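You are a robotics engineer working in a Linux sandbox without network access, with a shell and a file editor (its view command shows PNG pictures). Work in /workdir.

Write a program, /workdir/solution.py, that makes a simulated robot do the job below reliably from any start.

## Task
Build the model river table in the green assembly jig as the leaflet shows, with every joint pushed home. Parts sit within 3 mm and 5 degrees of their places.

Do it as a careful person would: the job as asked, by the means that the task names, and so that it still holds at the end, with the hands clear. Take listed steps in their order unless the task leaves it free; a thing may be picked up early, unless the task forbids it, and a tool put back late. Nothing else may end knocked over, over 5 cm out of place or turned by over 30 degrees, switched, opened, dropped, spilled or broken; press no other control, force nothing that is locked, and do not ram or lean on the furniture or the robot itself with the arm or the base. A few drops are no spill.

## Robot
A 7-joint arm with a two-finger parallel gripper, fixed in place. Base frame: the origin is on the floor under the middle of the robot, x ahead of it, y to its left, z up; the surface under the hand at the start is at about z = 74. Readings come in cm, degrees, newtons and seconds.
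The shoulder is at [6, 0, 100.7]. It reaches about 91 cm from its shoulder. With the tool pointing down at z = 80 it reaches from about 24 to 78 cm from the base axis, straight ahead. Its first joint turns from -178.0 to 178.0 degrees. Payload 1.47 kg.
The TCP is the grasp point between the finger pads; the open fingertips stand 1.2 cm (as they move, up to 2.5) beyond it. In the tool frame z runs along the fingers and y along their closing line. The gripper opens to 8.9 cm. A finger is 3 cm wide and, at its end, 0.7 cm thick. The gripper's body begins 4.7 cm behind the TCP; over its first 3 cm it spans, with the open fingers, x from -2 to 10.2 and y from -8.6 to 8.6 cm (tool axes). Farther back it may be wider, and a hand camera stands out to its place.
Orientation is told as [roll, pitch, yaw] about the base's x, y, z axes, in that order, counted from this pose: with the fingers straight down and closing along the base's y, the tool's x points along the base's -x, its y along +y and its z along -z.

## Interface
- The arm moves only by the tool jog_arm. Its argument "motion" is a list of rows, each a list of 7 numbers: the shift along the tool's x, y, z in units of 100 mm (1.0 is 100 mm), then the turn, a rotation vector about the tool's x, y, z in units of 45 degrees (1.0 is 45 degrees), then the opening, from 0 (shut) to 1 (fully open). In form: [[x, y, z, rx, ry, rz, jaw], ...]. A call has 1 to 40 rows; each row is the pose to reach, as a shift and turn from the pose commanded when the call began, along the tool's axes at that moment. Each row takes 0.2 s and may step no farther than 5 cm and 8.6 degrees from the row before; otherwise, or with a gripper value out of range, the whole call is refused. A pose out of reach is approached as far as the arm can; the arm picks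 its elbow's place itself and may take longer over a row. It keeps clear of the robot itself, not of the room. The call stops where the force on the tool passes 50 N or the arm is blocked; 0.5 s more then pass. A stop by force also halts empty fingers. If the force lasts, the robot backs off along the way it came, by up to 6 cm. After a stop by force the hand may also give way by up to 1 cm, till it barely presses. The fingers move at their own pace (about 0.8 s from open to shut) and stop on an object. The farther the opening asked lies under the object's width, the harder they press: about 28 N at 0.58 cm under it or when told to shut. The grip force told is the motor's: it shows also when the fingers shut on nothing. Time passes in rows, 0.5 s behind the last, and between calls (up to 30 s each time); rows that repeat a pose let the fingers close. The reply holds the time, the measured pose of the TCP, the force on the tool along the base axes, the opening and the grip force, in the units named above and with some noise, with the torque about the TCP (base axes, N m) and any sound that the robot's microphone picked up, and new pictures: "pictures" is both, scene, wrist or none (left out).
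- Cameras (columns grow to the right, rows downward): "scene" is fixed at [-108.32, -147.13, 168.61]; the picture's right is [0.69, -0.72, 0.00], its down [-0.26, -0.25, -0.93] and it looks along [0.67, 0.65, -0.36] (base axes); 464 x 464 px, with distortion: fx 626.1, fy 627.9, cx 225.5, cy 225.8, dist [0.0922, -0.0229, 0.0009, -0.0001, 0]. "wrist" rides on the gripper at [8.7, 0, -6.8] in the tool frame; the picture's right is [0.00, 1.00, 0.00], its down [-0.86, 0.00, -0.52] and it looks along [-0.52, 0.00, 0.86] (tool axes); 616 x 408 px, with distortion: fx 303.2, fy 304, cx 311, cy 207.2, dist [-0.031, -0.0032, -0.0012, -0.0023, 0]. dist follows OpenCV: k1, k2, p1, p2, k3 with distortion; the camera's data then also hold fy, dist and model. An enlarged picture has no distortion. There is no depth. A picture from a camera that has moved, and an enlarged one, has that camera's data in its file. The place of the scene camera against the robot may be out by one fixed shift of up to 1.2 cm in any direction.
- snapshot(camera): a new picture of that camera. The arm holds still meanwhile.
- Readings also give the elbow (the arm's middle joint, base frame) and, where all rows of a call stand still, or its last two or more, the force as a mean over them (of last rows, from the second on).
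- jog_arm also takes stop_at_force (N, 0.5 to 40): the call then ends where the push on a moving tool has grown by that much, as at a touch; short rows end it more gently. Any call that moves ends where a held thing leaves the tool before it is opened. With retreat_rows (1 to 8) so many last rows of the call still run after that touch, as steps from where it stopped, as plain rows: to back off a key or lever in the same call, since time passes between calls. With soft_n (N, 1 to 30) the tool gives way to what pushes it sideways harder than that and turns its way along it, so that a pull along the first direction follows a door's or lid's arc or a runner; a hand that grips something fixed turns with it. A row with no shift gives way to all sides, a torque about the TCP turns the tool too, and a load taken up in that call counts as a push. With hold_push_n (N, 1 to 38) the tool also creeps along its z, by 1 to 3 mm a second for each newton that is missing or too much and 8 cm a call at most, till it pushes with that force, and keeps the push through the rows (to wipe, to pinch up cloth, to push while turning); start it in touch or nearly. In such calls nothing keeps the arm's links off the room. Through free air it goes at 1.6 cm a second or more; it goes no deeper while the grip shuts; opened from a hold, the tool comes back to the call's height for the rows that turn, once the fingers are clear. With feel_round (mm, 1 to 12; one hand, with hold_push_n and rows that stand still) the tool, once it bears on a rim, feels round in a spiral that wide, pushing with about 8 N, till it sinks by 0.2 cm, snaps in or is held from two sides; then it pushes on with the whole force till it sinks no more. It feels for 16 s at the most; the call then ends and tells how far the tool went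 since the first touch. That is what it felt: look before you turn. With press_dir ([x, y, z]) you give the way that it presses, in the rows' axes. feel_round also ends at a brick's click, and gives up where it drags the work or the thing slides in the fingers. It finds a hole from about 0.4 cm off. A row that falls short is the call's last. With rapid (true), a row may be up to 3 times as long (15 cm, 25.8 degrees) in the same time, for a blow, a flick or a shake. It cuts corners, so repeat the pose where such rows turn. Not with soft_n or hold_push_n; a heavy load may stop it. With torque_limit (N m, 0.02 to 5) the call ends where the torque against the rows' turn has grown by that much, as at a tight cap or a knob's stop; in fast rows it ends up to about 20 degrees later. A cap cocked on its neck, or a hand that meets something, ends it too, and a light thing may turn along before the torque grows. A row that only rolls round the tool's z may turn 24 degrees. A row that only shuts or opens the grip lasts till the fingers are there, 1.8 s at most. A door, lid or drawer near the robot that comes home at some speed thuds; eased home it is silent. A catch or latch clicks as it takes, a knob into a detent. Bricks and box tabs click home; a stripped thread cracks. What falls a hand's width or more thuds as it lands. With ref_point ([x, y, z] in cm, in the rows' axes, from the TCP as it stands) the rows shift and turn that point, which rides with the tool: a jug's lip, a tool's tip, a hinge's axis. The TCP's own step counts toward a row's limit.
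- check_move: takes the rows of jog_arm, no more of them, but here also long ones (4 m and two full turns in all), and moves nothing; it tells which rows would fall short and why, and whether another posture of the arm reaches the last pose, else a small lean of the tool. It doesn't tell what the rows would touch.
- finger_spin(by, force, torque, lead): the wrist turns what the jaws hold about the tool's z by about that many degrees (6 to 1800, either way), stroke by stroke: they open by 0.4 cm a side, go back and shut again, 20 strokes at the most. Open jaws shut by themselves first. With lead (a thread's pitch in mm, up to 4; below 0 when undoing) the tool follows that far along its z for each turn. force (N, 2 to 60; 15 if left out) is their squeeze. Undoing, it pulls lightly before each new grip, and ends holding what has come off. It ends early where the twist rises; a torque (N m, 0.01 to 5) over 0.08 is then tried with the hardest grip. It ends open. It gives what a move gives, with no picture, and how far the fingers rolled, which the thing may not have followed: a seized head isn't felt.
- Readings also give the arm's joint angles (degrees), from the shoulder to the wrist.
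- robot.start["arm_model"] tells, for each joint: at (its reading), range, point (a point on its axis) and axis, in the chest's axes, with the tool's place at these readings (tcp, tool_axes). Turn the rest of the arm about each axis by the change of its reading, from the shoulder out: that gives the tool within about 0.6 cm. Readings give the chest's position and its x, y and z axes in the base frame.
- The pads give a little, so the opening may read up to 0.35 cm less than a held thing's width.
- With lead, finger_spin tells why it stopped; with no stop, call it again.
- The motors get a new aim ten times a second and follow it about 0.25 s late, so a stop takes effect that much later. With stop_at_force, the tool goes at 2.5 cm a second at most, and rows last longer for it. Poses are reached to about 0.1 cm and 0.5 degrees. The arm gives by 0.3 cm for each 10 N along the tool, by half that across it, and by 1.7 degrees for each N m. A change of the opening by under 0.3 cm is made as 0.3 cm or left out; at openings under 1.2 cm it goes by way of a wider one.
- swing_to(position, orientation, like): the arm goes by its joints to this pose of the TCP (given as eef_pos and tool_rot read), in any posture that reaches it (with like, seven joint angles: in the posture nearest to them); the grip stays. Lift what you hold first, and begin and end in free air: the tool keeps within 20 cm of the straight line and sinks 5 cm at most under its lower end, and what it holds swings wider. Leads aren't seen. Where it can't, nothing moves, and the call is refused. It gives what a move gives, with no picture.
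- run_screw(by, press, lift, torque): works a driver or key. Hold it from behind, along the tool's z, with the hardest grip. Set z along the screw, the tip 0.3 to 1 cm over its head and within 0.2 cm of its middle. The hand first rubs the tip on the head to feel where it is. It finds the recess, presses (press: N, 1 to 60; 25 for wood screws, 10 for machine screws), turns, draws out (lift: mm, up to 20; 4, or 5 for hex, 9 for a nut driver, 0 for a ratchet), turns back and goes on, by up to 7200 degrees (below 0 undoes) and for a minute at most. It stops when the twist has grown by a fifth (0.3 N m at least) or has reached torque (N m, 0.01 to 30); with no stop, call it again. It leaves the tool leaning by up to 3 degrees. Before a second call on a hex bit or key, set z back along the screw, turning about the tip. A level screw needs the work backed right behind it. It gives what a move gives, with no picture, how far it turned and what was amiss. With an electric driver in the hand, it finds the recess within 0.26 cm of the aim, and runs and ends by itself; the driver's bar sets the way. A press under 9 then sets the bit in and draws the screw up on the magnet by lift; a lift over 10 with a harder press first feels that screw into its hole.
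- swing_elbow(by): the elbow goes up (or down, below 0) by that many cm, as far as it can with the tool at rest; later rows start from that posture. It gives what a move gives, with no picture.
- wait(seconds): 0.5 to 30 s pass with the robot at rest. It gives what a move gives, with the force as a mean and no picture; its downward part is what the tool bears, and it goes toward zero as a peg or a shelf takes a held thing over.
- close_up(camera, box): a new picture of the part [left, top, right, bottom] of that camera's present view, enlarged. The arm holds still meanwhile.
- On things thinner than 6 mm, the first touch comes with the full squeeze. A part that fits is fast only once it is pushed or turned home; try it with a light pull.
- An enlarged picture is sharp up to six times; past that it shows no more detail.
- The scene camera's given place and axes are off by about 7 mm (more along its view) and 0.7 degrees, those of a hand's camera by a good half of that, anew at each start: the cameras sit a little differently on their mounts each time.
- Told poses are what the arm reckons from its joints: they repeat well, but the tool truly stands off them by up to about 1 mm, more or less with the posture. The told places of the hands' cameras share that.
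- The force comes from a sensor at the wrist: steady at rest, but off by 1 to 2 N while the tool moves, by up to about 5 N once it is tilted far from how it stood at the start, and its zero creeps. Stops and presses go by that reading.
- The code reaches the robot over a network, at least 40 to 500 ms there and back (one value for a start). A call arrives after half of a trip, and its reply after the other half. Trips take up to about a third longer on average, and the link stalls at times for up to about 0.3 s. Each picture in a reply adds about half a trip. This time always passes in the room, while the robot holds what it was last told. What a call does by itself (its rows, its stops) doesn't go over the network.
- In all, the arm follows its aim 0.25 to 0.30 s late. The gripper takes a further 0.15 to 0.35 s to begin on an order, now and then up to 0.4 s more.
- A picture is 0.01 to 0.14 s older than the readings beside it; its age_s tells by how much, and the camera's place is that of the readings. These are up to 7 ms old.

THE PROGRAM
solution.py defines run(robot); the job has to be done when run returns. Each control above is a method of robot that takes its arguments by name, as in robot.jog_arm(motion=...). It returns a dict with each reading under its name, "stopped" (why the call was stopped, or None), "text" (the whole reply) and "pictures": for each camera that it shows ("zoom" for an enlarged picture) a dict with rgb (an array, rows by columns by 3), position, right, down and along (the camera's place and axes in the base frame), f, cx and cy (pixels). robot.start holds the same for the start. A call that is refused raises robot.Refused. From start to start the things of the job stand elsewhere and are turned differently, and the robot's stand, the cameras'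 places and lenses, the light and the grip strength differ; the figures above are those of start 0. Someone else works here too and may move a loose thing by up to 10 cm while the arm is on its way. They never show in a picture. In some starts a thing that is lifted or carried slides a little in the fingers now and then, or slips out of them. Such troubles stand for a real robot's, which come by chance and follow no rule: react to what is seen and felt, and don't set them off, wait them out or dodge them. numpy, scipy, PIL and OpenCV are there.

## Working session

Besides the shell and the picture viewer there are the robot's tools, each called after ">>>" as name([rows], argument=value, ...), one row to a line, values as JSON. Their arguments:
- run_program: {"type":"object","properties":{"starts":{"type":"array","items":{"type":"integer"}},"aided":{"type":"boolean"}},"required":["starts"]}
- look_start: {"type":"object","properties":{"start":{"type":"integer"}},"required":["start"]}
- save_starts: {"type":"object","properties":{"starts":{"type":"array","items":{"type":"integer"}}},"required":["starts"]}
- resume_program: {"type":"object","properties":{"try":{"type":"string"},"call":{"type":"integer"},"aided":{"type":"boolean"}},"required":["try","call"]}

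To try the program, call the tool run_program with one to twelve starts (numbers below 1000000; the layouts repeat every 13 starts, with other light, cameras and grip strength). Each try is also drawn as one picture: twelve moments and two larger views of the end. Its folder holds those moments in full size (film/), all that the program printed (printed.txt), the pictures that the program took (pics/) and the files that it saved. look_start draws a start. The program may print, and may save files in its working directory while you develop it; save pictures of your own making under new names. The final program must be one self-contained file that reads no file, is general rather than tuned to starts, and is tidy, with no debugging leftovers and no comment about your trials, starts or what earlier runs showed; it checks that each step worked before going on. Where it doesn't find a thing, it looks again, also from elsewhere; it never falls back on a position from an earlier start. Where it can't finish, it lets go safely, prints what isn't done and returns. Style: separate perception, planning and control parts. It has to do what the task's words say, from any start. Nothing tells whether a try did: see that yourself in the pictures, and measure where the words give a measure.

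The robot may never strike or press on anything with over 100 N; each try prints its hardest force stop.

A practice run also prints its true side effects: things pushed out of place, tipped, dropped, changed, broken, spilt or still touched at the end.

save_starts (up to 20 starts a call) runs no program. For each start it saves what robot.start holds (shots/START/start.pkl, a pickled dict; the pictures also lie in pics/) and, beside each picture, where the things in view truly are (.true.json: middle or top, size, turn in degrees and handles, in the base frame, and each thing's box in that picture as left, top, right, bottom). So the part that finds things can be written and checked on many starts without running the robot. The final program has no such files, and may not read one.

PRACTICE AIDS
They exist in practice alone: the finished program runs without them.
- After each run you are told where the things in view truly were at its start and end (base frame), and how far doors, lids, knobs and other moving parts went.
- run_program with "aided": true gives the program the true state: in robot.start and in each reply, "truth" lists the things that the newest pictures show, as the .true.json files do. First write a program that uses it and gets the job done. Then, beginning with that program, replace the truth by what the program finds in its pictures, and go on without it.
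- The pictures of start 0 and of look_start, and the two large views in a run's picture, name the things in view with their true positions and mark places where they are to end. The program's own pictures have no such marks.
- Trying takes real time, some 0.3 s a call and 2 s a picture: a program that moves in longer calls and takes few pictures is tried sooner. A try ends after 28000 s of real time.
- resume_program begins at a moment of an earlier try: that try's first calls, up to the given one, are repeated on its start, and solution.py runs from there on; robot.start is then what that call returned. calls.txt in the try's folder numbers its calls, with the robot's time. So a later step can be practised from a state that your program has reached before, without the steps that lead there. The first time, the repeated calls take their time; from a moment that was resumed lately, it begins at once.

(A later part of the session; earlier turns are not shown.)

```bash
cd /workdir && cat src/45_plan.py
```

```text
@dataclass(frozen=True, eq=False)
class Step:
    """One part's place in the jig's frame: x to the right, y away from the robot."""
    kind: Kind
    seat: np.ndarray
    support: Kind               # what it is joined to
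    joints: list                # where, in its own frame
    pads: list                  # points of its top on which it can be pressed home
    entry: float                # the height over its seat at which it meets its support
    way: tuple = (0, 0, 1)      # the line along which it goes in, in the jig's frame
    overtravel: float = 0.2     # how far it is sent past its seat, to push it home
    push: float = 8.0           # with this force at the most


def leaflet_steps():
    def pair(kind, seat, *rest, way=(0, 0, 1), **more):
        return [Step(kind, turn(z=half) @ seat, *rest, carry(turn(z=half), way), **more) for half in (0, 180)]

    def across(height):
        return shift(TRESTLE, 0, height) @ turn(z=90)

    def ends(x, z=0.0, y=0.0):
        return [(-x, y, z), (x, y, z)]
    return (pair(FOOT, across(0.0), JIG, ends(6), ends(3.2, 2.6), 0.6)
            + [Step(RAIL, shift(z=0.5), FOOT, ends(TRESTLE, 0.7), ends(TRESTLE, 2.05), 2.1)]
            + pair(LEG, across(1.25), FOOT, ends(2.1, 1.35), ends(2.1, 11.38), 1.35)
            + [Step(STRETCHER, shift(z=5.55), LEG, ends(TRESTLE), ends(5.5, 2.2), 7.05)]
            + pair(WEDGE, shift(10.6, 0, 4.75) @ turn(y=3.85), STRETCHER, ends(0.7, 3.0), [(0, 0, 5.2)], 3.0,
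                   way=(0.09, 0, 1), overtravel=0.0, push=3.0)
            + pair(BEARER, across(11.1), LEG, ends(2.1), ends(2.1, 1.6), 1.5)
            + pair(WALNUT, shift(0, DOWEL, 12.7), BEARER, ends(TRESTLE), ends(TRESTLE, 1.6, -2.4), 1.6, overtravel=0.05, push=4.0)
            + [Step(RIVER, shift(z=12.7), WALNUT, ends(10, y=2.5) + ends(10, y=-2.5), ends(TRESTLE, 1.6), 1.6, overtravel=0.0)])


class World:
    """What is known of the things on the bench."""
    lean = 0.0                  # of the trestle about the jig's x; one walnut half alone tips it in its feet

    def __init__(self):
        self.steps = leaflet_steps()
        self.things = []
        self.jig = None
        self.room = Boxes.spanning([[(-200, -200, 0), (200, 200, BENCH)]])
        self.clutter = Boxes.spanning([])
        self.area = None        # the outline within which the bench is known to be

    def parts(self):
        return [thing for thing in self.things if any(step.kind is thing.kind for step in self.steps)]

    def loose(self, kind):
        return [thing for thing in self.things if thing.kind is kind and thing.seat is None]

    def fitted(self, *kinds):
        """The fitted parts, or those of these kinds, in the leaflet's order."""
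        return [thing for step in self.steps for thing in self.things if thing.step is step and thing.kind in (kinds or [thing.kind])]

    def open_steps(self):
        return [step for step in self.steps if all(thing.step is not step for thing in self.things)]

    def others(self, *left_out):
        return [thing for thing in self.things if thing not in left_out and not thing.lost]

    def obstacles(self, *left_out):
        return Boxes.joined([self.room] + [thing.boxes.grown(0.5 * (thing.kind is LEAFLET)) for thing in self.others(*left_out)])

    def without(self, things):
        world = copy.copy(self)
        world.things = [thing for thing in self.things if thing not in things]
        return world

    def last_step(self, kind):
        return [step for step in self.open_steps() if step.kind is kind][-1]

    def before_fitting(self, thing):
        """The world as it will be if this part is the last of its kind to be fitted."""
        world, steps = self.without([]), self.open_steps()
        for step in steps[:steps.index(self.last_step(thing.kind))]:
            part, seat = next(other for other in world.loose(step.kind) if other is not thing), self.seats(step)[0]
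            world.things[world.things.index(part)] = Thing(step.kind, seat, step, seat)
        return world

    def loosen(self, thing):
        """A fitted part has left its seat: it is loose again, and so are the parts that went on after it."""
        fitted = self.fitted()
        for other in fitted[fitted.index(thing):]:
            if other is thing or other.kind is not thing.kind:
                other.step = other.seat = None

    def find_seated(self):
        """A loose part that already sits in the seat of a step that is due, with that step and seat."""
        steps = self.open_steps()
        for step in (step for step in steps if step.kind is steps[0].kind):
            for thing, seat in itertools.product(self.loose(step.kind), self.seats(step)):
                if is_home(Thing(thing.kind, thing.pose, step, seat)):
                    return thing, step, seat
        return None

    def set_bounds(self):
        """The bench is there between the things; behind the last of them may be a wall."""
        corners = np.concatenate([thing.boxes.corners() for thing in self.others()])
        self.area = ConvexHull(corners[:, :2]).equations
        back = carry(invert(self.jig.pose), corners)[:, 1].max() + 2
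        self.room = Boxes.joined([self.room, Boxes.spanning([[(-200, back, -1), (200, back + 50, 150)]]).at(self.jig.pose)])

    def on_bench(self, points):
        return (points[..., :2] @ self.area[:, :2].T + self.area[:, 2] < 0).all(-1)

    def leeway(self, thing):
        """How freely a loose part may lie."""
        if thing.kind in (LEG, WEDGE) and thing.pose[2, 2] > 0.9:
            return IN_SLOT
        return ON_BENCH if abs(thing.boxes.corners()[:, 2].min() - BENCH) < 0.2 and np.abs(thing.pose[2, :3]).max() > 0.9998 else ASKEW

    def frame(self, step):
        """The jig's frame, tipped with the trestle if the step's part goes along with that."""
        pivot = shift(0, -np.sign(self.lean), 1)
        return self.jig.pose @ pivot @ turn(x=0 if step.kind in (FOOT, RAIL) else self.lean) @ invert(pivot)

    def set_lean(self, lean):
        frames = [(thing, self.frame(thing.step)) for thing in self.fitted()]
        self.lean = lean
        for thing, before in frames:
            change = self.frame(thing.step) @ invert(before)
            thing.pose, thing.seat = change @ thing.pose, change @ thing.seat

    def seats(self, step):
        """The poses in which the step's part sits right."""
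        return [self.frame(step) @ step.seat @ turn(z=half) for half in (0, 180)[:1 + step.kind.symmetric]]

    def supports(self, step):
        """For each joint of the step, the fitted thing that takes it."""
        fitted = [thing for thing in self.things if thing.kind is step.support and thing.seat is not None]
        return [min(fitted, key=lambda thing: np.linalg.norm(thing.middle - point))
                for point in carry(self.frame(step) @ step.seat, step.joints)]

    def target(self, step, seat, height=0.0):
        """The pose this high over the seat, shifted and turned on the level to suit where the supports are."""
        lift = shift(*self.frame(step)[:3, :3] @ step.way * height)
        drawn = carry(lift @ self.frame(step) @ step.seat, step.joints)
        actual = np.array([carry(thing.pose @ invert(thing.seat), point) for thing, point in zip(self.supports(step), drawn)])
        a, b = (points[:, :2] - points[:, :2].mean(0) for points in (drawn, actual))
        angle = heading([(a * b).sum(), (a[:, 0] * b[:, 1] - a[:, 1] * b[:, 0]).sum()])
        return shift(*actual.mean(0)[:2]) @ turn(z=angle) @ shift(*-drawn.mean(0)[:2]) @ lift @ seat

    def way_in(self, step, seat, lowest):
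        """The part's poses from over its joint down to the height `lowest`.

        The stretcher's shoulders go between the legs one after the other, so that they can spread them.
        """
        turns = [(step.entry + 1.0, 0, 0), (step.entry + 0.35, 0, 0)]
        if step.kind is STRETCHER:
            turns[1:] = [(6.2, -0.2, 2), (5.35, -0.2, 2), (5.35, 0.15, 2), (4.8, 0.15, 2), (4.3, 0, 0)]
        return [self.target(step, seat, height) @ shift(x=along) @ turn(y=pitch) for height, along, pitch in turns + [(lowest, 0, 0)]]


def misfit(thing):
    """How far a fitted part is from its seat: at its middle, in height at its worst joint, and in angle."""
    joints = carry(thing.pose, thing.step.joints) - carry(thing.seat, thing.step.joints)
    return (np.linalg.norm(thing.middle - carry(thing.seat, thing.kind.shape.centre)), joints[:, 2].max(),
            difference(thing.seat, thing.pose)[1])


def is_home(thing):
    distance, height, angle = misfit(thing)
    return distance < 0.35 + 0.15 * (thing.kind is WEDGE) and height < 0.25 and angle < 5


def shows_home(fit, thing):
    return fit.sound and is_home(Thing(thing.kind, fit.pose, thing.step, thing.seat))


def stands_proud(thing):
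    """Whether a fitted part is in its joint, but not all the way down."""
    _, height, angle = misfit(thing)
    return 0.15 < height < thing.step.entry - 0.2 and angle < 12


def is_missing(fit):
    """Whether the pictures had a good view of a part's place and did not show it there."""
    return fit.seen > 8 and fit.support < 0.35


class Grip(NamedTuple):
    cost: float
    tool: np.ndarray                    # the tool's pose in the part's frame
    width: float
    settling: np.ndarray = np.eye(4)    # how the part moves, in its own frame, as the fingers shut


def pinch(x, y, tip, width, yaw, lean=0.0):
    """The tool's pose with the fingers about (x, y), their lowest corner at the height `tip`."""
    raised = tip + 1.55 * abs(np.sin(np.radians(lean)))
    return shift(x, y, raised) @ turn(z=yaw) @ turn(y=lean) @ FINGERS_DOWN @ shift(z=-fingertip(width))


def walnut_span(x):
    """The middle and the width of a walnut half between the fingers at x."""
    width = 2.2 + DOWEL - 0.05 - RIVER_BANK(x + np.linspace(-1.5, 1.5, 7)).min()
    return 2.2 - width / 2, width


def grips(kind):
    """The ways to hold a part for fitting it, the best first. At yaw 0 the camera is towards -x."""
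    found = []

    def add(places, tips, width, yaws, leans=(0,), y=0.0, cost=0):
        for (i, x), (j, tip), yaw, lean in itertools.product(enumerate(places), enumerate(tips), yaws, leans):
            along = x * np.sign(np.cos(np.radians(yaw))) if kind.symmetric else x
            found.append(Grip(cost + i + j + abs(lean) / 5, pinch(along, y, tip, width, yaw, lean), width))
    if kind is FOOT:
        add((0, -2, 2), (0.7, 1.1), 2.6, (0, 180))
    elif kind is RAIL:
        add((-3.5, -2, 0, 2, 3.5), (0.5, 1.05), 1.6, (0, 180))
    elif kind is LEG:
        add((0,), (9.98,), 5.6, (90, 270), (0, -8, 8, -14, 14))
    elif kind is STRETCHER:
        add((-2.5, 0, 2.5), (0.6, 1.05), 2.4, (0, 180))
    elif kind is WEDGE:
        add((-1.05, 1.05), (3.6,), 0.7, (0, 180), (0, -8, 8, -15, 15))
    elif kind is BEARER:
        add((0, -2, 2), (0.25, 0.6, 1.03), 2.6, (0, 180))
    elif kind is WALNUT:
        for x, cost in ((2.8, 0), (-6.0, 2)):
            middle, width = walnut_span(x)
            add((x,), (0.25, 0.6, 1.03), width, (180, 0), y=middle, cost=cost)
    elif kind is RIVER:
        add((0,), (0.7, 1.03), 4.26, (11, 191))
    return sorted(found, key=lambda grip: grip.cost)


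def release_height(step, tool, width):
    """How far over its seat a part has to be let go, because the fingers can't follow it."""
    return 1.75 - (tool[2, 3] - fingertip(width)) if step.kind is RIVER else 0.0


class Handle(NamedTuple):
    """A place between two opposite faces of a part; the frame's y runs across them."""
    frame: np.ndarray
    width: float
    height: float


def handles(kind):
    def bar(places, width, height):
        return [Handle(shift(x, 0, height / 2), width, height) for x in places]
    if kind is FOOT:
        return bar((0, -2.2, 2.2), 2.6, 2.6) + bar((-4.4, 4.4), 2.6, 2.2)
    if kind is RAIL:
        return bar((0, -3.5, 3.5, -6.5, 6.5), 1.6, 2.05)
    if kind is STRETCHER:
        return bar((0, -3.5, 3.5, -7, 7), 2.4, 2.2)
    if kind is BEARER:
        return bar((0, -2.5, 2.5, -5, 5), 2.6, 1.6)
    if kind is WALNUT:
        return [Handle(shift(x, walnut_span(x)[0], 0.8), walnut_span(x)[1], 1.6) for x in (2.8, -6, 6)]
    if kind is RIVER:
        return [Handle(shift(z=0.8) @ turn(z=11), 4.26, 1.6)]
    return []


def clasps(thing):
    """Ways to take a part only to move it, however askew the hand has to come; the least askew first."""
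    middle = thing.middle
    found = [grip for grip in grips(thing.kind) if (thing.pose @ grip.tool)[2, 2] < -0.9 and not handles(thing.kind)]
    for handle in handles(thing.kind):
        frame = thing.pose @ handle.frame
        across = frame[:3, 1]
        if abs(across[2]) > 0.6:
            continue
        level = turn(z=heading(across) - 90) @ turn(x=np.degrees(np.arcsin(across[2])))
        top = frame[2, 3] + abs(frame[2, 2]) * handle.height / 2 + abs(frame[2, 0]) * 0.8
        lever = np.linalg.norm((frame[:3, 3] - middle)[:2])
        for half, skew, roll, lean in itertools.product((0, 180), (0, -12, 12, -24, 24, -36, 36), (0, -8, 8, -16, 16),
                                                        (0, -12, 12, -22, 22, -32, 32, -42, 42)):
            attitude = turn(z=skew) @ level @ turn(z=half) @ turn(x=roll) @ turn(y=lean)
            corners = carry(attitude, [[(x, y * handle.width / 2, 0) for x in (-1.55, 1.55)] for y in (-1, 1)])
            contact = carry(attitude, (np.clip(lean / 20, -1, 1), 0, 0))
            squared = shift(*frame[:3, 3]) @ turn(z=skew) @ shift(*-frame[:3, 3]) @ thing.pose
            for rank, depth in enumerate((1.9, 1.3, 1.0, 0.75)):
                tip = np.r_[(frame[:3, 3] - contact)[:2], top - depth - corners[..., 2].min(1).max()]
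                tool = shift(*tip) @ attitude @ FINGERS_DOWN @ shift(z=-fingertip(handle.width))
                cost = abs(lean) / 15 + abs(skew) / 10 + abs(roll) / 5 + lever / 3 + rank
                found.append(Grip(cost, invert(thing.pose) @ tool, handle.width, invert(thing.pose) @ squared))
    return sorted(found, key=lambda grip: grip.cost)


def view_pose(point, distance, yaw, pitch):
    """The tool's pose from which the camera has the point a little above the picture's middle."""
    attitude = turn(z=yaw) @ turn(y=pitch) @ FINGERS_DOWN
    seen = carry(attitude @ CAMERA_MOUNT, distance * unit(np.array([0, -0.08, 1])))
    return shift(*(point - seen)) @ attitude


def backed(tool, distance):
    return tool @ shift(z=-distance)


class Planner:
    """Checks poses and ways for reach and for room."""
    LOW_THINGS = Boxes.spanning([[(-200, -200, 0), (200, 200, BENCH + 2.5)]])

    def __init__(self, kinematics, world):
        self.kinematics, self.world = kinematics, world

    def room(self, tool, gap, obstacles, load=None, joints=None):
        """The least gap between the obstacles and the arm with its load; below 0 if out of reach."""
        joints = self.kinematics.posture(tool) if joints is None else joints
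        if joints is None:
            return -10.0
        carried = Boxes.joined([hand_boxes(gap)] + ([load] if load else []))
        return Boxes.joined([carried.at(tool), self.kinematics.forearm(joints)]).gap_to(obstacles)

    def opening(self, tool, width, obstacles, slacks, margin=0.08):
        """The widest opening with which the hand can come down to the pose, or leave it; or None."""
        if self.room(tool, width, obstacles) < margin:
            return None
        for slack in slacks:
            gap = min(FULL_GAP, width + 2 * slack)
            if all(self.room(backed(tool, back), gap, obstacles) > margin for back in (0, 2, 4)):
                return gap
        return None

    def raised(self, tool, height, inward=0.0):
        """The pose at that height, drawn towards the shoulder as far as asked or as the reach needs."""
        radius, azimuth = self.kinematics.polar(tool)
        for pull in np.r_[inward + np.array([0, 1, 2, 4, 7, 11, 16]), -2, -4]:
            pose = turn(z=azimuth) @ shift(x=-min(pull, max(radius - 28, 0))) @ turn(z=-azimuth) @ tool
            pose[2, 3] = max(height, tool[2, 3])
            joints = self.kinematics.posture(pose)
            if joints is not None:
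                return pose, joints
        return None

    def route(self, start, goal, gap, obstacles, load=None, step=3.0):
        """Poses up from the start and across as low as there is room for, and poses down to the goal."""
        def clear(poses, margin):
            return all(self.room(pose, gap, obstacles, load) >= margin for pose in poses)
        margins = [min(0.5, self.room(pose, gap, obstacles, load) - 0.1) for pose in (start, goal)]
        lowest, underneath = min(start[2, 3], goal[2, 3]), Boxes.joined([obstacles, self.LOW_THINGS])
        for rise, inward in itertools.product((0, 2, 4, 7, 10, 14, 19, 25, 32, 40), (0, 8, 18)):
            first, second = (self.raised(pose, lowest + rise, inward) for pose in (start, goal))
            if first is None or second is None:
                continue
            across = self.sweep(first[1], second[1], step)
            if (all(self.room(pose, gap, underneath, load, joints) >= 1.5 for pose, joints in across[::-1])
                    and clear(between(start, first[0], 1.0), margins[0]) and clear(between(goal, second[0], 1.0), margins[1])):
                return (between(start, first[0], step) + [pose for pose, _ in across[1:-1]] + [second[0]],
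                        between(second[0], goal, step))
        return None

    def sweep(self, first, second, step):
        """Poses and joints on the even way between two postures, no step longer than asked."""
        count = int(np.abs(second - first).max() / 7) + 2
        while True:
            postures = np.linspace(first, second, count)
            poses = [self.kinematics.forward(joints)[0] for joints in postures]
            longest = np.max([np.divide(difference(a, b), (step, 7.5)) for a, b in zip(poses, poses[1:])])
            if longest <= 1:
                return list(zip(poses, postures))
            count = int(count * longest) + 1

    def viewpoint(self, point, distance, pitch, facing):
        """A view pose with room, looking as nearly as can be along the heading `facing`; or None."""
        obstacles = self.world.obstacles()
        for farther, offset in itertools.product((1, 1.3), (0, 20, -20, 45, -45, 70, -70)):
            pose = view_pose(point, distance * farther, facing + offset, pitch)
            if self.room(pose, FULL_GAP, obstacles) > 1.5:
                return pose
        return None

    def best_views(self, thing, count):
        """View poses from different sides, from which most of a part's edges can be seen."""
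        shape, obstacles, views = thing.kind.shape, self.world.obstacles(), []
        points, occluders = carry(thing.pose, shape.points[::3]), [(shape, thing.pose)] + occluding(self.world.others(), thing)
        for facing, pitch in itertools.product(range(0, 360, 20), (5, -12, -27, -42)):
            poses = (view_pose(thing.middle, distance + 0.4 * shape.size.max(), facing, pitch) for distance in (15, 21))
            pose = next((pose for pose in poses if self.room(pose, FULL_GAP, obstacles) > 1.5), None)
            if pose is not None:
                views.append((in_sight((pose @ CAMERA_MOUNT)[:3, 3], points, occluders).sum(), facing, pose))
        chosen = {}
        for _, facing, pose in sorted(views, key=lambda view: -view[0]):
            if len(chosen) < count and all(abs(wrap(facing - other)) > 55 for other in chosen):
                chosen[facing] = pose
        return list(chosen.values())

    def choose_grip(self, thing, step, pose=None):
        """A grip, its opening, and the seat, that leave room both where the part lies and where it goes."""
        obstacles, pose = self.world.obstacles(thing), thing.pose if pose is None else pose
        for grip in grips(thing.kind):
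            tool = pose @ grip.tool
            opening = tool[2, 2] < -0.6 and self.opening(tool, grip.width, obstacles, (0.8, 0.5, 0.25))
            seats = [seat for seat in self.world.seats(step) if opening and self.can_fit(step, seat, grip.tool, grip.width, obstacles)]
            if seats:
                return grip, opening, min(seats, key=lambda seat: abs(self.kinematics.posture(seat @ grip.tool)[6]))
        return None

    def can_fit(self, step, seat, tool, width, obstacles, margin=0.08):
        """Whether a part can be taken to its seat and let go, with the tool at this pose in the part's frame."""
        last = shift(z=release_height(step, tool, width)) @ seat @ tool
        return (self.opening(last, width, obstacles, (0.3,), margin) is not None
                and self.room(shift(z=step.entry + 2) @ seat @ tool, width, obstacles) > margin)

    def choose_clasp(self, thing):
        """A grip and its opening by which a part can be moved."""
        obstacles = self.world.obstacles(thing)
        neighbours = Boxes.joined(other.boxes for other in self.world.others(thing))
        for grip in clasps(thing):
            tool = thing.pose @ grip.tool
            if finger_boxes(grip.width).at(tool).corners()[:, 2].min() < BENCH + 0.15:
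                continue
            if self.room(tool, grip.width, obstacles) < 0.2:
                continue
            if thing.kind.shape.boxes.at(thing.pose @ grip.settling).gap_to(neighbours) < min(0.3, thing.boxes.gap_to(neighbours) - 0.01):
                continue
            free = [gap for gap in np.arange(grip.width, FULL_GAP, 0.2) if hand_boxes(gap).at(tool).gap_to(thing.boxes) > 0.05]
            opening = free and self.opening(tool, free[0], obstacles, (0.6, 0.3))
            if opening and self.room(backed(tool, 6), opening, obstacles) > 0.3:
                return grip, opening
        return None

    def can_take(self, thing):
        return bool(self.choose_grip(thing, self.world.last_step(thing.kind)) or self.choose_clasp(thing))

    def within(self, world):
        return Planner(self.kinematics, world)

    def hemmed_in(self):
        """A part beside the jig that can be moved now, but could not be taken once the table has grown."""
        world = self.world
        for thing in world.parts():
            if thing.seat is None and thing.boxes.gap_to(world.jig.boxes, 20) < 20:
                if not self.within(world.before_fitting(thing)).can_take(thing) and self.choose_clasp(thing):
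                    return thing
        return None

    def in_the_way(self, thing):
        """A loose part that can be moved and that, alone or with others nearer, keeps the hand from this one."""
        near = sorted((other for other in self.world.parts() if other.seat is None and other is not thing),
                      key=lambda other: other.boxes.gap_to(thing.boxes, 30))[:5]
        for count in range(1, len(near) + 1):
            if self.within(self.world.without(near[:count])).can_take(thing):
                return next((other for other in near[:count][::-1] if self.choose_clasp(other)), None)
        return None

    def choose_spot(self, thing, hold, width, away_from=()):
        """A free place for the held part, where it can be taken for its step."""
        lying = resting(thing.pose)
        world, obstacles, shoulder = self.world, self.world.obstacles(thing), self.kinematics.shoulder[:2]
        later, step = self.within(world.before_fitting(thing)), world.last_step(thing.kind)
        around = Boxes.joined([world.clutter] + [other.boxes for other in world.others(thing)]
                              + [other.boxes.grown(20) for other in away_from])
        grid = np.array(list(itertools.product(np.arange(-65, 66, 2.5), repeat=2))) + shoulder
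        radii = np.linalg.norm(grid - shoulder, axis=1)
        grid = grid[world.on_bench(grid) & (radii > 30) & (radii < 64)]
        middle = carry(lying, thing.kind.shape.centre)[:2]
        grid = grid[np.argsort(np.linalg.norm(grid - middle, axis=1))]
        margins = [margin for margin in (10, 6) if thing.kind is LEG] + [3.0, 1.5]
        for margin, point, angle in itertools.product(margins, grid, (0, 30, -30, 60, -60, 90, -90, 135, -135, 180)):
            pose = shift(*point) @ turn(z=angle) @ shift(*-middle) @ lying
            boxes = thing.kind.shape.boxes.at(pose)
            if (world.on_bench(boxes.corners()).all() and boxes.gap_to(around, margin) >= margin
                    and self.opening(pose @ invert(hold), width, obstacles, (0.8,))
                    and later.choose_grip(thing, step, pose)):
                return pose
        return None

    def choose_press(self, thing, point):
        """The pose in which the shut fingers touch a fitted part at this point of its top; or None."""
        obstacles, base = self.world.obstacles(thing), heading(thing.pose[:3, 0])
        for offset, lean, yaw in itertools.product((0, -0.6, 0.6, -1.2, 1.2, -1.7, 1.7), (0, -6, 6), (0, 180, 90, 270)):
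            tool = shift(*point) @ turn(z=base + yaw) @ pinch(offset, 0, 0, 0, 0, lean)
            if all(self.room(shift(z=height) @ tool, 0, obstacles) > 0.03 for height in (0.1, 1.5, 3, 5)):
                return tool
        return None


def resting(pose):
    """The pose of a part that stands upright on the bench, at the place and heading of the given one."""
    return shift(*pose[:2, 3], BENCH) @ turn(z=heading(pose[:3, 0]))
```

```bash
cd /workdir && cat src/60_arm.py src/65_eye.py src/70_hand.py
```

```text
# ======================================================================================
# Control
# ======================================================================================

class Arm:
    """Sends moves to the robot and keeps track of the commanded pose, `aim`."""

    def __init__(self, robot):
        self.robot = robot
        self.kinematics = Kinematics(robot.start)
        self.reading = robot.start
        self.aim = self.pose
        self.opening = min(FULL_GAP, self.gap)

    @property
    def pose(self):
        rotation = Rotation.from_euler("xyz", self.reading["tool_rot"], degrees=True).as_matrix()
        return make_pose(self.reading["eef_pos"], rotation) @ FINGERS_DOWN

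    @property
    def gap(self):
        return self.reading["finger_gap"]

    def call(self, control, **arguments):
        try:
            return control(**arguments)
        except self.robot.Refused as refusal:
            raise Trouble(f"the robot refused a call: {refusal}") from refusal

    def send(self, poses, **options):
        """One call, with a row for each pose. Tells whether it ran to its end."""
        back = invert(self.aim)
        rows = [np.r_[twist_of(back @ pose) / [10, 10, 10, 45, 45, 45], self.opening / FULL_GAP].tolist() for pose in poses]
        self.reading = self.call(self.robot.jog_arm, motion=rows, **{"pictures": "none", **options})
        distance, angle = difference(self.pose, poses[-1])
        ended = not self.reading["stopped"] and distance < 1.5 and angle < 4
        self.aim = poses[-1] if ended else self.nearest_on([self.aim] + poses)
        ended or log("stopped:", self.reading["stopped"], distance, angle, self.reading["contact_force"], self.gap)
        return ended

    def nearest_on(self, poses):
        """A stopped call leaves the aim on the rows' line, as far along as the tool got."""
        line, reached = [pose for a, b in zip(poses, poses[1:]) for pose in [a] + between(a, b, 0.05, 0.5)], self.pose
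        nearest = min(line, key=lambda pose: np.dot(difference(pose, reached), (1, 0.1)))
        return nearest if np.dot(difference(nearest, reached), (1, 0.1)) < 0.5 else reached

    def follow(self, poses, **options):
        """Goes through the poses, in as many calls as that takes."""
        batch = []
        for pose in poses:
            if len(batch) == 40 or (batch and difference(self.aim, pose)[1] > 150):
                if not self.send(batch, **options):
                    return False
                batch = []
            batch.append(pose)
        return self.send(batch, **options)

    def rest(self, rows=2, **options):
        return self.send([self.aim] * rows, **options)

    def set_opening(self, gap):
        if gap != self.opening:
            self.opening = gap
            self.rest(1)
            self.rest(2)

    def swing(self, goal):
        """Goes by the joints, into the posture with the elbow above the line to the hand."""
        joints = self.kinematics.posture(goal)
        if joints is None:
            return False
        angles = Rotation.from_matrix((goal @ FINGERS_DOWN)[:3, :3]).as_euler("xyz", degrees=True)
        self.reading = self.call(self.robot.swing_to, position=goal[:3, 3].tolist(), orientation=angles.tolist(), like=joints.tolist())
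        self.aim = self.pose if self.reading["stopped"] else goal
        return not self.reading["stopped"]

    def raise_elbow(self, allowed):
        """Rows let the elbow stray aside; beyond the allowed angle it is brought back. Tells whether nothing stopped that."""
        joints = self.kinematics.posture(self.aim)
        if joints is None or np.abs(wrap(joints - self.reading["joint angles"])).max() < allowed:
            return True
        np.abs(wrap(joints - self.reading["joint angles"])).max() > 40 and log("swing by", joints - self.reading["joint angles"])
        try:
            return self.swing(self.aim)
        except Trouble:
            return True


class Eye:
    """Takes pictures with the hand camera and measures things in them."""

    def __init__(self, arm):
        self.arm = arm
        self.mount_error = np.eye(4)
        self.tint = bench_tint(self.shot(arm.robot.start["pictures"]["wrist"]))

    def shot(self, picture, enlarged=False):
        return Shot(picture, self.mount_error, self.arm.gap, enlarged)

    def look(self):
        self.arm.rest(3, pictures="wrist")
        return self.shot(self.arm.reading["pictures"]["wrist"])

    def enlarge(self, wide, pixel, factor):
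        size = np.array(wide.rgb.shape[1::-1], float)
        corner = np.clip(pixel - size / factor / 2, 0, size - size / factor)
        reply = self.arm.call(self.arm.robot.close_up, camera="wrist", box=np.r_[corner, corner + size / factor].tolist())
        return self.shot(reply["pictures"]["zoom"], enlarged=True)

    def details(self, wide, points, most):
        """Enlarged pictures that between them show most of the points."""
        pixels, depth = wide.project(points)
        factor = np.clip(np.median(depth) / wide.focal[0] / 0.018, 2, 6)
        half = np.array(wide.rgb.shape[1::-1]) / factor / 2 * 0.92
        shots, left = [], pixels
        while len(shots) < most and len(left) > 0.08 * len(pixels):
            middles = np.concatenate([left[::5] + half * offset for offset in ((0, 0), (0, 0.8), (0, -0.8), (0.8, 0), (-0.8, 0))])
            inside = (np.abs(left - middles[:, None]) < half).all(2)
            chosen = inside[inside.sum(1).argmax()]
            shots.append(self.enlarge(wide, (left[chosen].min(0) + left[chosen].max(0)) / 2, factor))
            left = left[~chosen]
        return shots

    def photograph(self, things, others, most=3, wide=None):
        """The present view, and enlarged pictures of what it shows of the things."""
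        wide = wide or self.look()
        points = np.concatenate([carry(thing.pose, thing.kind.shape.points[visible_edges(thing.kind.shape, thing.pose, wide, occluding(others, thing))])
                                 for thing in things])
        return [wide] + (self.details(wide, points, most) if len(points) >= 8 else [])


class Hand:
    """Moves the hand, and the part in it, among the things on the bench."""
    STRETCH = 13                # rows of a long way after which the elbow and the hold are checked
    NUDGES = ((0, 0), (0, 0), (0.1, 0), (-0.1, 0), (0, 0.1), (0, -0.1), (0.17, 0.12), (-0.17, -0.12), (0.17, -0.12), (-0.17, 0.12))

    def __init__(self, arm, eye, planner):
        self.arm, self.eye, self.planner, self.world = arm, eye, planner, planner.world
        self.held = None        # the part in the fingers,
        self.hold = None        # its pose in the tool's frame,
        self.width = 0.0        # its width between them,
        self.origin = None      # and the pose that it was taken from

    def move(self, poses, **options):
        """Tells whether the move ran to its end."""
        ended = self.arm.follow(poses, **options)
        self.check_hold(ended)
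        return ended

    def line(self, goal, step, **options):
        return self.move(between(self.arm.aim, goal, step), **options)

    def check_hold(self, ended=True):
        if self.held is None:
            return
        if not ended:
            self.arm.rest(3)
        self.held.pose = self.arm.pose @ self.hold
        if self.arm.gap < 0.5 * self.width:
            thing, self.held = self.held, None
            thing.lost = True
            raise Trouble(f"the {thing.kind.name} slipped out of the fingers")

    def travel(self, goal):
        gap, load = (self.width, self.held.kind.shape.boxes.at(self.hold)) if self.held else (self.arm.opening, None)
        route = self.planner.route(self.arm.aim, goal, gap, self.world.obstacles(self.held), load)
        if route is None:
            raise Trouble("there is no clear way")
        across, down = route
        for first in range(0, len(across), self.STRETCH):
            ended = self.move(across[first:first + self.STRETCH]) and self.arm.raise_elbow(15 if across[first + self.STRETCH:] else 2)
            self.check_hold(ended)
            if not ended:
                raise Trouble("a move was stopped on the way")
        if not self.move(down):
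            raise Trouble("a move was stopped on the way down")

    def withdraw(self, distance=4.0):
        """Backs out along the fingers, or else straight up, as far as there is room."""
        start, obstacles = self.arm.aim, self.world.obstacles(self.held)
        ways = [between(start, goal, 1.0) for goal in (backed(start, distance), shift(z=distance) @ start, backed(start, distance / 2))]
        self.move(max(ways, key=lambda way: min(0.08, *(self.planner.room(pose, self.arm.gap, obstacles) for pose in way))))

    def spread(self):
        """Opens the empty fingers fully, so that they hide little; first it makes room for that."""
        for _ in range(3):
            if self.arm.opening == FULL_GAP or self.planner.room(self.arm.aim, FULL_GAP, self.world.obstacles()) > 0.3:
                break
            self.withdraw(3.0)
        self.arm.set_opening(FULL_GAP)

    def take(self, thing, grip, opening):
        """Takes a part and lifts it a little."""
        arm, goal, name = self.arm, thing.pose @ grip.tool, thing.kind.name
        arm.set_opening(opening)
        self.travel(backed(goal, 4))
        arrived = self.line(goal, 0.5, stop_at_force=8)
        fit = refit(thing, [self.eye.look()], self.world.others(thing), IN_PLACE, 0.4)
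        log("at grip", name, grip.cost, opening, arrived, twist_of(invert(goal) @ arm.pose), fit.support, fit.weakest, twist_of(invert(thing.pose) @ fit.pose))
        if arrived and fit.sound:
            arm.set_opening(0)
            log("shut", arm.gap, grip.width, arm.reading["gripper_force"], arm.reading["contact_force"])
            if -0.45 < arm.gap - grip.width < opening - grip.width - 0.2:
                self.held, self.width, self.origin = thing, arm.gap, thing.pose
                self.hold = invert(arm.pose) @ thing.pose @ grip.settling
                self.line(shift(z=2.0) @ arm.aim, 0.5)
                if self.measure_hold():
                    return
                self.line(goal, 0.3, stop_at_force=4)
                self.held = None
            arm.set_opening(opening)
        self.withdraw()
        thing.lost = True
        raise Trouble(f"the {name} is not where it was")

    def measure_hold(self):
        """Finds how the part sits in the fingers; tells whether the pictures showed it."""
        thing, wide = self.held, self.eye.look()
        self.check_hold()
        thing.pose, others = wide.tool @ self.hold, self.world.others(thing)
        shots = self.eye.photograph([thing], others, wide=wide)
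        fit = fit_held(thing, wide.tool, shots, others)
        keep("hold", thing, self.world, shots, fit)
        log("hold", twist_of(invert(wide.tool) @ fit.pose @ invert(self.hold)), fit.support, fit.weakest)
        if fit.sound:
            thing.pose, self.hold = fit.pose, invert(wide.tool) @ fit.pose
        return fit.sound

    def lower(self, poses, force, step=0.15):
        """Takes the held part through the poses, till it meets something."""
        tools = [self.arm.aim] + [pose @ invert(self.hold) for pose in poses]
        return self.move([tool for a, b in zip(tools, tools[1:]) for tool in between(a, b, step, 0.5)], stop_at_force=force)

    def release(self):
        thing, obstacles = self.held, self.world.obstacles(self.held)
        self.held = None
        self.arm.set_opening(self.planner.opening(self.arm.aim, self.width, obstacles, (0.9, 0.6, 0.45)) or self.width + 0.6)
        self.withdraw()
        return thing

    def insert(self, step, seat):
        """Lowers the held part into its joint; where it meets the rim, it tries again a little aside."""
        world, name = self.world, step.kind.name
        self.travel(world.target(step, seat, step.entry + 2.0) @ invert(self.hold))
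        for nudge in self.NUDGES:
            if not self.measure_hold() or not self.planner.can_fit(step, seat, invert(self.hold), self.width, world.obstacles(self.held), -0.1):
                raise Trouble(f"the {name} has shifted in the fingers")
            lowest = release_height(step, invert(self.hold), self.width)
            aside = shift(*world.jig.pose[:3, :2] @ nudge)
            way = [aside @ pose for pose in world.way_in(step, seat, lowest - step.overtravel)]
            self.lower(way[:1], 5, 0.5)
            self.arm.rest(2)
            log("hover", nudge, twist_of(invert(way[0]) @ self.arm.pose @ self.hold))
            self.lower(way[1:], 4)
            height = self.height_over(seat) - lowest
            log("down", height, twist_of(invert(way[-1]) @ self.held.pose), self.arm.reading["contact_force"])
            if height > 0.15 and self.measure_hold():
                height = self.height_over(seat) - lowest
            if 0.15 < height < min(0.9, step.entry - 0.3):
                self.lower([shift(z=-height - step.overtravel) @ self.held.pose], step.push, 0.1)
                height = self.height_over(seat) - lowest
                log("pushed", height, twist_of(invert(way[-1]) @ self.held.pose), self.arm.reading["contact_force"])
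            if height < min(0.9, step.entry - 0.3):
                self.held.pose = shift(z=-lowest) @ self.held.pose
                self.held.step, self.held.seat = step, seat
                if world.lean and len(world.fitted(WALNUT)) == 2:
                    world.set_lean(0.0)
                    self.lower([self.held.seat], 6, 0.1)
                    log("righted", self.arm.reading["contact_force"])
                return self.release()
            self.lower([pose for pose in way[::-1] if pose[2, 3] > self.held.pose[2, 3] + 0.2] + [shift(z=0.7) @ way[0]], 15, 0.4)
        raise Trouble(f"the {name} does not go into its joint")

    def height_over(self, seat):
        return self.held.middle[2] - carry(seat, self.held.kind.shape.centre)[2]

    def set_down(self, pose):
        self.travel(shift(z=2.0) @ pose @ invert(self.hold))
        self.measure_hold()
        self.lower([shift(z=1.5) @ pose], 5, 0.5)
        self.lower([shift(z=-0.2) @ pose], 4)
        self.held.pose = pose
        self.release()

    def press(self, thing):
        """Presses a fitted part home with the shut fingers, where it stands highest."""
        tops, homes = (carry(pose, thing.step.pads) for pose in (thing.pose, thing.seat))
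        for pad in np.argsort(homes[:, 2] - tops[:, 2]):
            height, tool = tops[pad, 2] - homes[pad, 2], self.planner.choose_press(thing, tops[pad])
            if height > 0.12 and tool is not None:
                self.arm.set_opening(0)
                self.travel(shift(z=1.5) @ tool)
                self.line(shift(z=-height - thing.step.overtravel - 0.1) @ tool, 0.1, stop_at_force=thing.step.push)
                log("pressed", height, self.arm.pose[2, 3] - tool[2, 3], self.arm.reading["contact_force"])
                self.line(shift(z=3) @ tool, 0.5)
```

```bash
cd /workdir && cat src/75_scout.py src/80_job.py dev/x_dev.py dev/x_state.py
```

```text
class Scout:
    """Takes the camera to where it can see things, and keeps the world's record of them true."""
    ON_THE_BENCH = {FOOT: 2, RAIL: 1, STRETCHER: 1, BEARER: 2, WALNUT: 2, RIVER: 1, HOLDER: 1}
    UNCALIBRATED = (1, 1, 0.3, 0.3, 0.3, 5)
    SAFE_HEIGHT = BENCH + 39

    def __init__(self, hand):
        self.hand, self.arm, self.eye, self.planner, self.world = hand, hand.arm, hand.eye, hand.planner, hand.world

    def overview(self, azimuth, radius=55):
        """A picture from high above the bench, in this direction from the shoulder."""
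        point = carry(shift(*self.arm.kinematics.shoulder[:2], BENCH) @ turn(z=azimuth), (radius, -10, 0))
        goal = view_pose(point, 51, azimuth - 90, 15)
        if self.arm.aim[2, 3] < self.SAFE_HEIGHT - 0.5:
            self.hand.travel(goal)
        elif not self.arm.swing(goal):
            raise Trouble("a move was stopped on the way")
        return self.eye.look()

    def overviews(self, radius=55, offsets=range(-54, 73, 18)):
        azimuth = self.arm.kinematics.polar(self.world.jig.pose)[1]
        return [self.overview(azimuth + offset, radius) for offset in offsets]

    def find_jig(self):
        start = self.arm.kinematics.polar(self.arm.aim)[1]
        for offset in (0, 25, -25, 50, -50, 75, -75, 100, -100):
            shot = self.overview(start + offset)
            found = identify(PlanView([shot], self.eye.tint, shot.eye, 45), {JIG: 1}, [], self.UNCALIBRATED)
            if found:
                return found[0]
        raise Trouble("the jig is nowhere to be seen")

    def survey(self):
        """Finds the jig, the leaflet and the parts, and measures how the camera sits on the hand."""
        arm, world, eye = self.arm, self.world, self.eye
        arm.set_opening(FULL_GAP)
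        self.hand.line(shift(z=max(0, self.SAFE_HEIGHT - arm.aim[2, 3])) @ arm.aim, 3.0)
        jig = world.jig = self.find_jig()
        shots = self.overviews()
        plan = PlanView(shots, eye.tint, jig.middle, 72)
        jig.pose = (identify(plan, {JIG: 1}, [], self.UNCALIBRATED) or [jig])[0].pose
        jig.pose = max(jig.pose, jig.pose @ turn(z=180), key=lambda pose: pose[:2, 1] @ jig.middle[:2])
        jig.pose = shift(z=JIG_PLATE) @ resting(jig.pose)
        world.things = [jig] + find_leaflet(plan, jig.pose)
        self.take_stock(plan, self.UNCALIBRATED)
        self.calibrate()
        for shot in shots:
            shot.pose = shot.told @ eye.mount_error
        for thing in world.others(jig):
            if thing.kind not in (LEG, WEDGE):
                thing.pose = refit(thing, nearest_shots(shots, thing.middle, 3), [], ON_BENCH, 1.2, guess=resting(thing.pose)).pose
        world.things = [thing for thing in world.things if thing.kind not in (LEG, WEDGE)]
        self.take_stock(plan, ON_BENCH)
        for radius in (65, 42):
            if self.missing():
                plan.shots += self.overviews(radius, range(-81, 100, 18))
                self.take_stock(plan, ON_BENCH)
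        if self.missing():
            raise Trouble("not found: " + ", ".join(kind.name for kind in self.missing()))
        world.clutter = find_clutter(plan, world.things)
        world.set_bounds()

    def missing(self):
        counts = {kind: count - len(self.world.loose(kind)) for kind, count in self.ON_THE_BENCH.items()}
        return {kind: count for kind, count in counts.items() if count}

    def take_stock(self, plan, leeway):
        world = self.world
        world.things += identify(plan, self.missing(), world.things, leeway)
        if world.loose(HOLDER) and not world.loose(LEG):
            world.things += holder_contents(plan.shots, world.loose(HOLDER)[0], self.eye.tint)

    def calibrate(self):
        """Looks at the jig's four screws from all round."""
        jig, eye, sightings = self.world.jig, self.eye, []
        azimuth, screws = self.arm.kinematics.polar(jig.pose)[1], carry(jig.pose, JIG_SCREWS)
        for turned, distance in ((0, 25), (27, 29), (-14, 22)):
            for yaw, pitch in ((45, 0), (100, 22), (155, -10), (205, 22), (260, -10), (315, 15)):
                if self.visit(view_pose(jig.pose[:3, 3], distance, azimuth + yaw + turned, pitch)):
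                    wide = eye.look()
                    for screw in np.nonzero(wide.sees(screws))[0]:
                        shot = eye.enlarge(wide, wide.project(screws[screw])[0], 6)
                        pixel = screw_cross(shot, screws[screw], eye.tint)
                        sightings += [] if pixel is None else [(shot, screw, pixel)]
            if len(sightings) >= 14:
                mount_error, pose, misses = calibrate(sightings, jig.pose)
                log("calibration", len(sightings), twist_of(mount_error), twist_of(pose), np.percentile(misses, [50, 80, 100]))
                if (misses < 0.05).sum() >= 13:
                    eye.mount_error, jig.pose, jig.seat = mount_error, pose, pose
                    return
        raise Trouble("the camera could not be measured against the jig")

    def visit(self, pose):
        """Goes to a view pose with the fingers spread, if there is room there and a way to it."""
        if pose is None:
            return False
        self.hand.spread()
        obstacles = self.world.obstacles()
        if self.planner.room(pose, FULL_GAP, obstacles) < 1.0 or not self.planner.route(self.arm.aim, pose, FULL_GAP, obstacles):
            return False
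        self.hand.travel(pose)
        return True

    def sight(self, thing, grip):
        """Measures a loose part closely, from above the grip that is meant for it."""
        goal, others = thing.pose @ grip.tool, self.world.others(thing)
        poses = [self.planner.raised(backed(goal, back), goal[2, 3] + height) for back, height in ((4, 8), (8, 12), (12, 17))]
        if not any(self.visit(raised[0]) for raised in poses if raised):
            raise Trouble(f"there is no view of the {thing.kind.name}")
        shots = self.eye.photograph([thing], others)
        fit = refit(thing, shots, others, self.world.leeway(thing), 0.9)
        keep("sight", thing, self.world, shots, fit)
        log("sight", thing.kind.name, twist_of(invert(thing.pose) @ fit.pose), fit.support, fit.weakest)
        if not fit.sound:
            thing.lost = True
            raise Trouble(f"the {thing.kind.name} is not where it was")
        thing.pose = fit.pose

    def photograph(self, things, poses):
        return [shot for pose in poses if self.visit(pose) for shot in self.eye.photograph(things, self.world.others())]

    def inspect(self, things):
        """Measures fitted parts, a single one from two sides, several from four; in doubt it looks again."""
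        world = self.world
        corners = np.concatenate([thing.boxes.corners() for thing in things])
        middle, size = (corners.min(0) + corners.max(0)) / 2, np.ptp(corners, axis=0).max()
        outer = carry(invert(world.jig.pose), middle)[0]
        views = (((-40, -25), (35, -30), (145, -30), (220, -25)) if len(things) > 1 else ((225, -5), (140, -15)) if outer > 3
                 else ((-45, -5), (40, -15)) if outer < -3 else ((-55, -5), (235, -15)))
        shots = self.photograph(things, [self.planner.viewpoint(middle, 15 + 0.4 * size, pitch, heading(world.jig.pose[:3, 0]) + facing)
                                         for facing, pitch in views])
        if world.lean or (world.fitted(WALNUT) and not world.fitted(RIVER)):
            self.measure_lean(shots)
        fits = []
        for thing in things:
            fit, seen = fit_in_place(thing, shots, world.others(thing)), shots
            if not shows_home(fit, thing) or fit.spread[:3].max() > 0.06:
                log("doubt", thing.kind.name, twist_of(invert(thing.seat) @ fit.pose), fit.support, fit.weakest, fit.seen, fit.spread)
                seen = shots + self.photograph([thing], self.planner.best_views(thing, 2))
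                fit = fit_in_place(thing, seen, world.others(thing))
            keep("inspect", thing, world, seen, fit)
            log("inspect", thing.kind.name, twist_of(invert(world.jig.pose) @ fit.pose @ invert(thing.seat) @ world.jig.pose @ shift(*(thing.step.seat @ shift(*thing.kind.shape.centre))[:3, 3])) - np.r_[(thing.step.seat @ shift(*thing.kind.shape.centre))[:3, 3], 0, 0, 0], fit.support, fit.weakest, fit.seen, fit.spread[:3].max())
            fits.append(fit)
        return fits

    def measure_lean(self, shots):
        """Finds from the bearers how far the trestle has tipped."""
        world, bearers, trials = self.world, self.world.fitted(BEARER), []
        for lean in (0, -2, 2, -4, 4):
            world.set_lean(lean)
            fits = [refit(bearer, shots, world.others(bearer), IN_PLACE, 0.4) for bearer in bearers]
            trials.append((sum(fit.support * fit.weakest for fit in fits), fits))
        fits = max(trials, key=lambda trial: trial[0])[1]
        rises = [np.sign(fit.pose[:3, 0] @ world.jig.pose[:3, 1]) * fit.pose[:3, 0] @ world.jig.pose[:3, 2] for fit in fits if fit.sound]
        world.set_lean(np.degrees(np.mean(rises)) if rises and len(world.fitted(WALNUT)) == 1 else 0.0)
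        log("lean", world.lean, np.degrees(rises), np.array([trial[0] for trial in trials]))
        for bearer, fit in zip(bearers, fits):
            bearer.pose = fit.pose if fit.sound else bearer.pose

    def search(self, thing):
        """Looks for a lost part round where it was last, then over the whole bench."""
        world, point = self.world, np.r_[thing.middle[:2], BENCH]
        azimuth, shots = self.arm.kinematics.polar(thing.pose)[1], []
        for turned in (100, 260, 0):
            if self.visit(self.planner.viewpoint(point, 38, 10, azimuth + turned)):
                shots.append(self.eye.look())
        keep("search", thing, world, shots, Fit(thing.pose))
        found = identify(PlanView(shots, self.eye.tint, point, 32), {thing.kind: 1}, world.others(thing))
        if not found:
            found = identify(PlanView(self.overviews(), self.eye.tint, world.jig.middle, 72), {thing.kind: 1}, world.others(thing))
        if not found:
            raise Trouble(f"the {thing.kind.name} is nowhere to be seen")
        log("moved by", twist_of(invert(thing.pose) @ found[0].pose))
        thing.pose, thing.lost = found[0].pose, False


# ======================================================================================
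# The job
# ======================================================================================

class Job:
    """Works through the leaflet; after a setback it looks again and goes on from what it finds."""
    SETBACKS = 25

    def __init__(self, robot):
        self.world = World()
        arm = Arm(robot)
        self.planner = Planner(arm.kinematics, self.world)
        self.hand = Hand(arm, Eye(arm), self.planner)
        self.scout = Scout(self.hand)
        self.reviewed = set()   # the stages at which the whole assembly was found in order

    def build(self):
        """Tells whether the table was finished."""
        for _ in range(self.SETBACKS):
            try:
                while self.advance():
                    checkpoint(self)
                return True
            except Trouble as trouble:
                print(f"Setback: {trouble}.")
                self.reviewed.clear()
                checkpoint(self)
        return False

    def advance(self):
        """Does the next thing that is due; tells whether there was one."""
        world, steps = self.world, self.world.open_steps()
        lost = [thing for thing in world.things if thing.lost]
        stage = steps[0].kind if steps else None
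        if world.area is None:
            self.scout.survey()
        elif self.hand.held:
            self.put_away()
        elif lost:
            self.scout.search(lost[0])
        elif seated := world.find_seated():
            thing, thing.step, thing.seat = seated
            self.secure([thing])
        elif stage in (WALNUT, None) and stage not in self.reviewed:
            self.secure(world.fitted())
            self.reviewed.add(stage)
        elif not steps:
            return False
        elif thing := self.planner.hemmed_in():
            self.relocate(thing)
        else:
            self.fit(steps[0])
        return True

    def fit(self, step):
        """Fits a part for the step, or else moves what has to be moved before it can."""
        planner = self.planner
        parts = sorted(self.world.loose(step.kind), key=lambda thing: planner.kinematics.polar(thing.pose)[0])
        for thing in parts:
            if choice := planner.choose_grip(thing, step):
                log("==== step", self.world.steps.index(step), step.kind.name, "t", self.hand.arm.reading["time_s"])
                self.scout.sight(thing, choice[0])
                if choice := planner.choose_grip(thing, step):
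                    grip, opening, seat = choice
                    self.hand.take(thing, grip, opening)
                    self.hand.insert(step, seat)
                    self.secure([thing] + (self.world.fitted(BEARER) if step.kind is WALNUT else []))
                    return
        for thing in parts:
            if planner.choose_clasp(thing):
                return self.relocate(thing)
        for thing in parts:
            if neighbour := planner.in_the_way(thing):
                return self.relocate(neighbour, away_from=[thing])
        raise Trouble(f"the hand can't get at the {step.kind.name}")

    def relocate(self, thing, away_from=()):
        log("==== relocate", thing.kind.name, "t", self.hand.arm.reading["time_s"])
        self.scout.sight(thing, self.planner.choose_clasp(thing)[0])
        clasp = self.planner.choose_clasp(thing)
        if clasp is None:
            raise Trouble(f"the hand can't get at the {thing.kind.name}")
        self.hand.take(thing, *clasp)
        self.put_away(away_from)

    def put_away(self, away_from=()):
        """Sets the held part down where it can be taken for its step."""
        hand = self.hand
        spot = self.planner.choose_spot(hand.held, hand.hold, hand.width, away_from)
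        log("spot", None if spot is None else twist_of(spot))
        hand.set_down(hand.origin if spot is None else spot)

    def secure(self, things):
        """Checks that fitted parts are home, presses those that stand proud, and gives up those that are out."""
        for thing, fit in zip(things, self.scout.inspect(things)):
            for presses_left in (2, 1, 0):
                if fit.sound:
                    thing.pose = fit.pose
                if not (fit.sound and presses_left and stands_proud(thing)):
                    break
                self.hand.press(thing)
                fit, = self.scout.inspect([thing])
            if is_missing(fit) or not is_home(thing):
                self.world.loosen(thing)
                thing.lost = not fit.sound
                raise Trouble(f"the {thing.kind.name} is not in its seat")


_N = [0, 0]
def log(*a):
    print(*[round(float(x), 2) if isinstance(x, (float, np.floating)) else x for x in a])
def keep(tag, thing, world, shots, fit):
    _N[0] += 1
    if tag == 'inspect' and shots is _LAST[0]: shots = _LAST[1]
    else: _LAST[:] = [shots, _N[0]]
    dump(dict(thing=thing, pose=fit.pose, world=world, shots=shots), f'k{_N[0]:03d}_{tag}_{thing.kind.name.replace(" ", "")}.pkl', world)
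    print(f'[k{_N[0]}]', end=' ')
_LAST = [None, 0]
_CALLS = [0]
class Counting:
    def __init__(self, robot): self._r = robot
    def __getattr__(self, n):
        v = getattr(self._r, n)
        if n in ('jog_arm', 'swing_to', 'close_up', 'snapshot', 'check_move', 'wait'):
            def f(**k):
                r = v(**k)
                _CALLS[0] += 1
                return r
            return f
        return v
def checkpoint(job):
    dump(job, f'c{_CALLS[0]:04d}.pkl', job.world, job.hand.arm.robot)
    print(f'[c{_CALLS[0]}]')
RESUME = None
def run(robot):
    robot = Counting(robot)
    if RESUME:
        job = undump(RESUME, robot); job.hand.arm.reading = robot.start; _CALLS[0] = int(RESUME[-8:-4])
    else:
        job = Job(robot)
    Job.SETBACKS = 6
    try:
        print('RESULT', job.build(), 'open', [s.kind.name for s in job.world.open_steps()], 'cpu', round(time.process_time()))
    except Exception:
        print(traceback.format_exc()[-1500:])


import pickle, os, sys, time, traceback, types
np.set_printoptions(precision=2, suppress=True, linewidth=200)
KINDS = {k.name: k for k in (FOOT, RAIL, LEG, STRETCHER, WEDGE, BEARER, WALNUT, RIVER, JIG, HOLDER, LEAFLET)}
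_G = globals()
class _P(pickle.Pickler):
    def persistent_id(self, o):
        if isinstance(o, Kind): return ('kind', o.name)
        if o is getattr(self, 'robot', self): return ('robot',)
        if isinstance(o, type) and _G.get(o.__name__) is o and o.__module__ == _G['__name__']: return ('class', o.__name__)
        if isinstance(o, Step): return ('step', self.steps.index(o))
        if isinstance(o, dict) and 'eef_pos' in o: return ('reading', [(k, v) for k, v in o.items() if k in ('eef_pos', 'tool_rot', 'finger_gap', 'time_s', 'contact_force')])
        if isinstance(o, Shot): return ('shot', {k: v for k, v in vars(o).items() if k != '_blurred'})
class _U(pickle.Unpickler):
    def persistent_load(self, i):
        if i[0] == 'shot':
            s = Shot.__new__(Shot); s.__dict__.update(i[1]); s._blurred = {}; return s
        return {'kind': lambda: KINDS[i[1]], 'robot': lambda: self.robot, 'class': lambda: _G[i[1]], 'step': lambda: self.steps[i[1]], 'reading': lambda: dict(i[1])}[i[0]]()
def dump(obj, f, world, robot=None):
    with open(f, 'wb') as h:
        p = _P(h); p.steps = world.steps
        if robot is not None: p.robot = robot
        p.dump(obj)
def undump(f, robot=None):
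    u = _U(open(f, 'rb')); u.robot = robot; u.steps = leaflet_steps(); return u.load()
```

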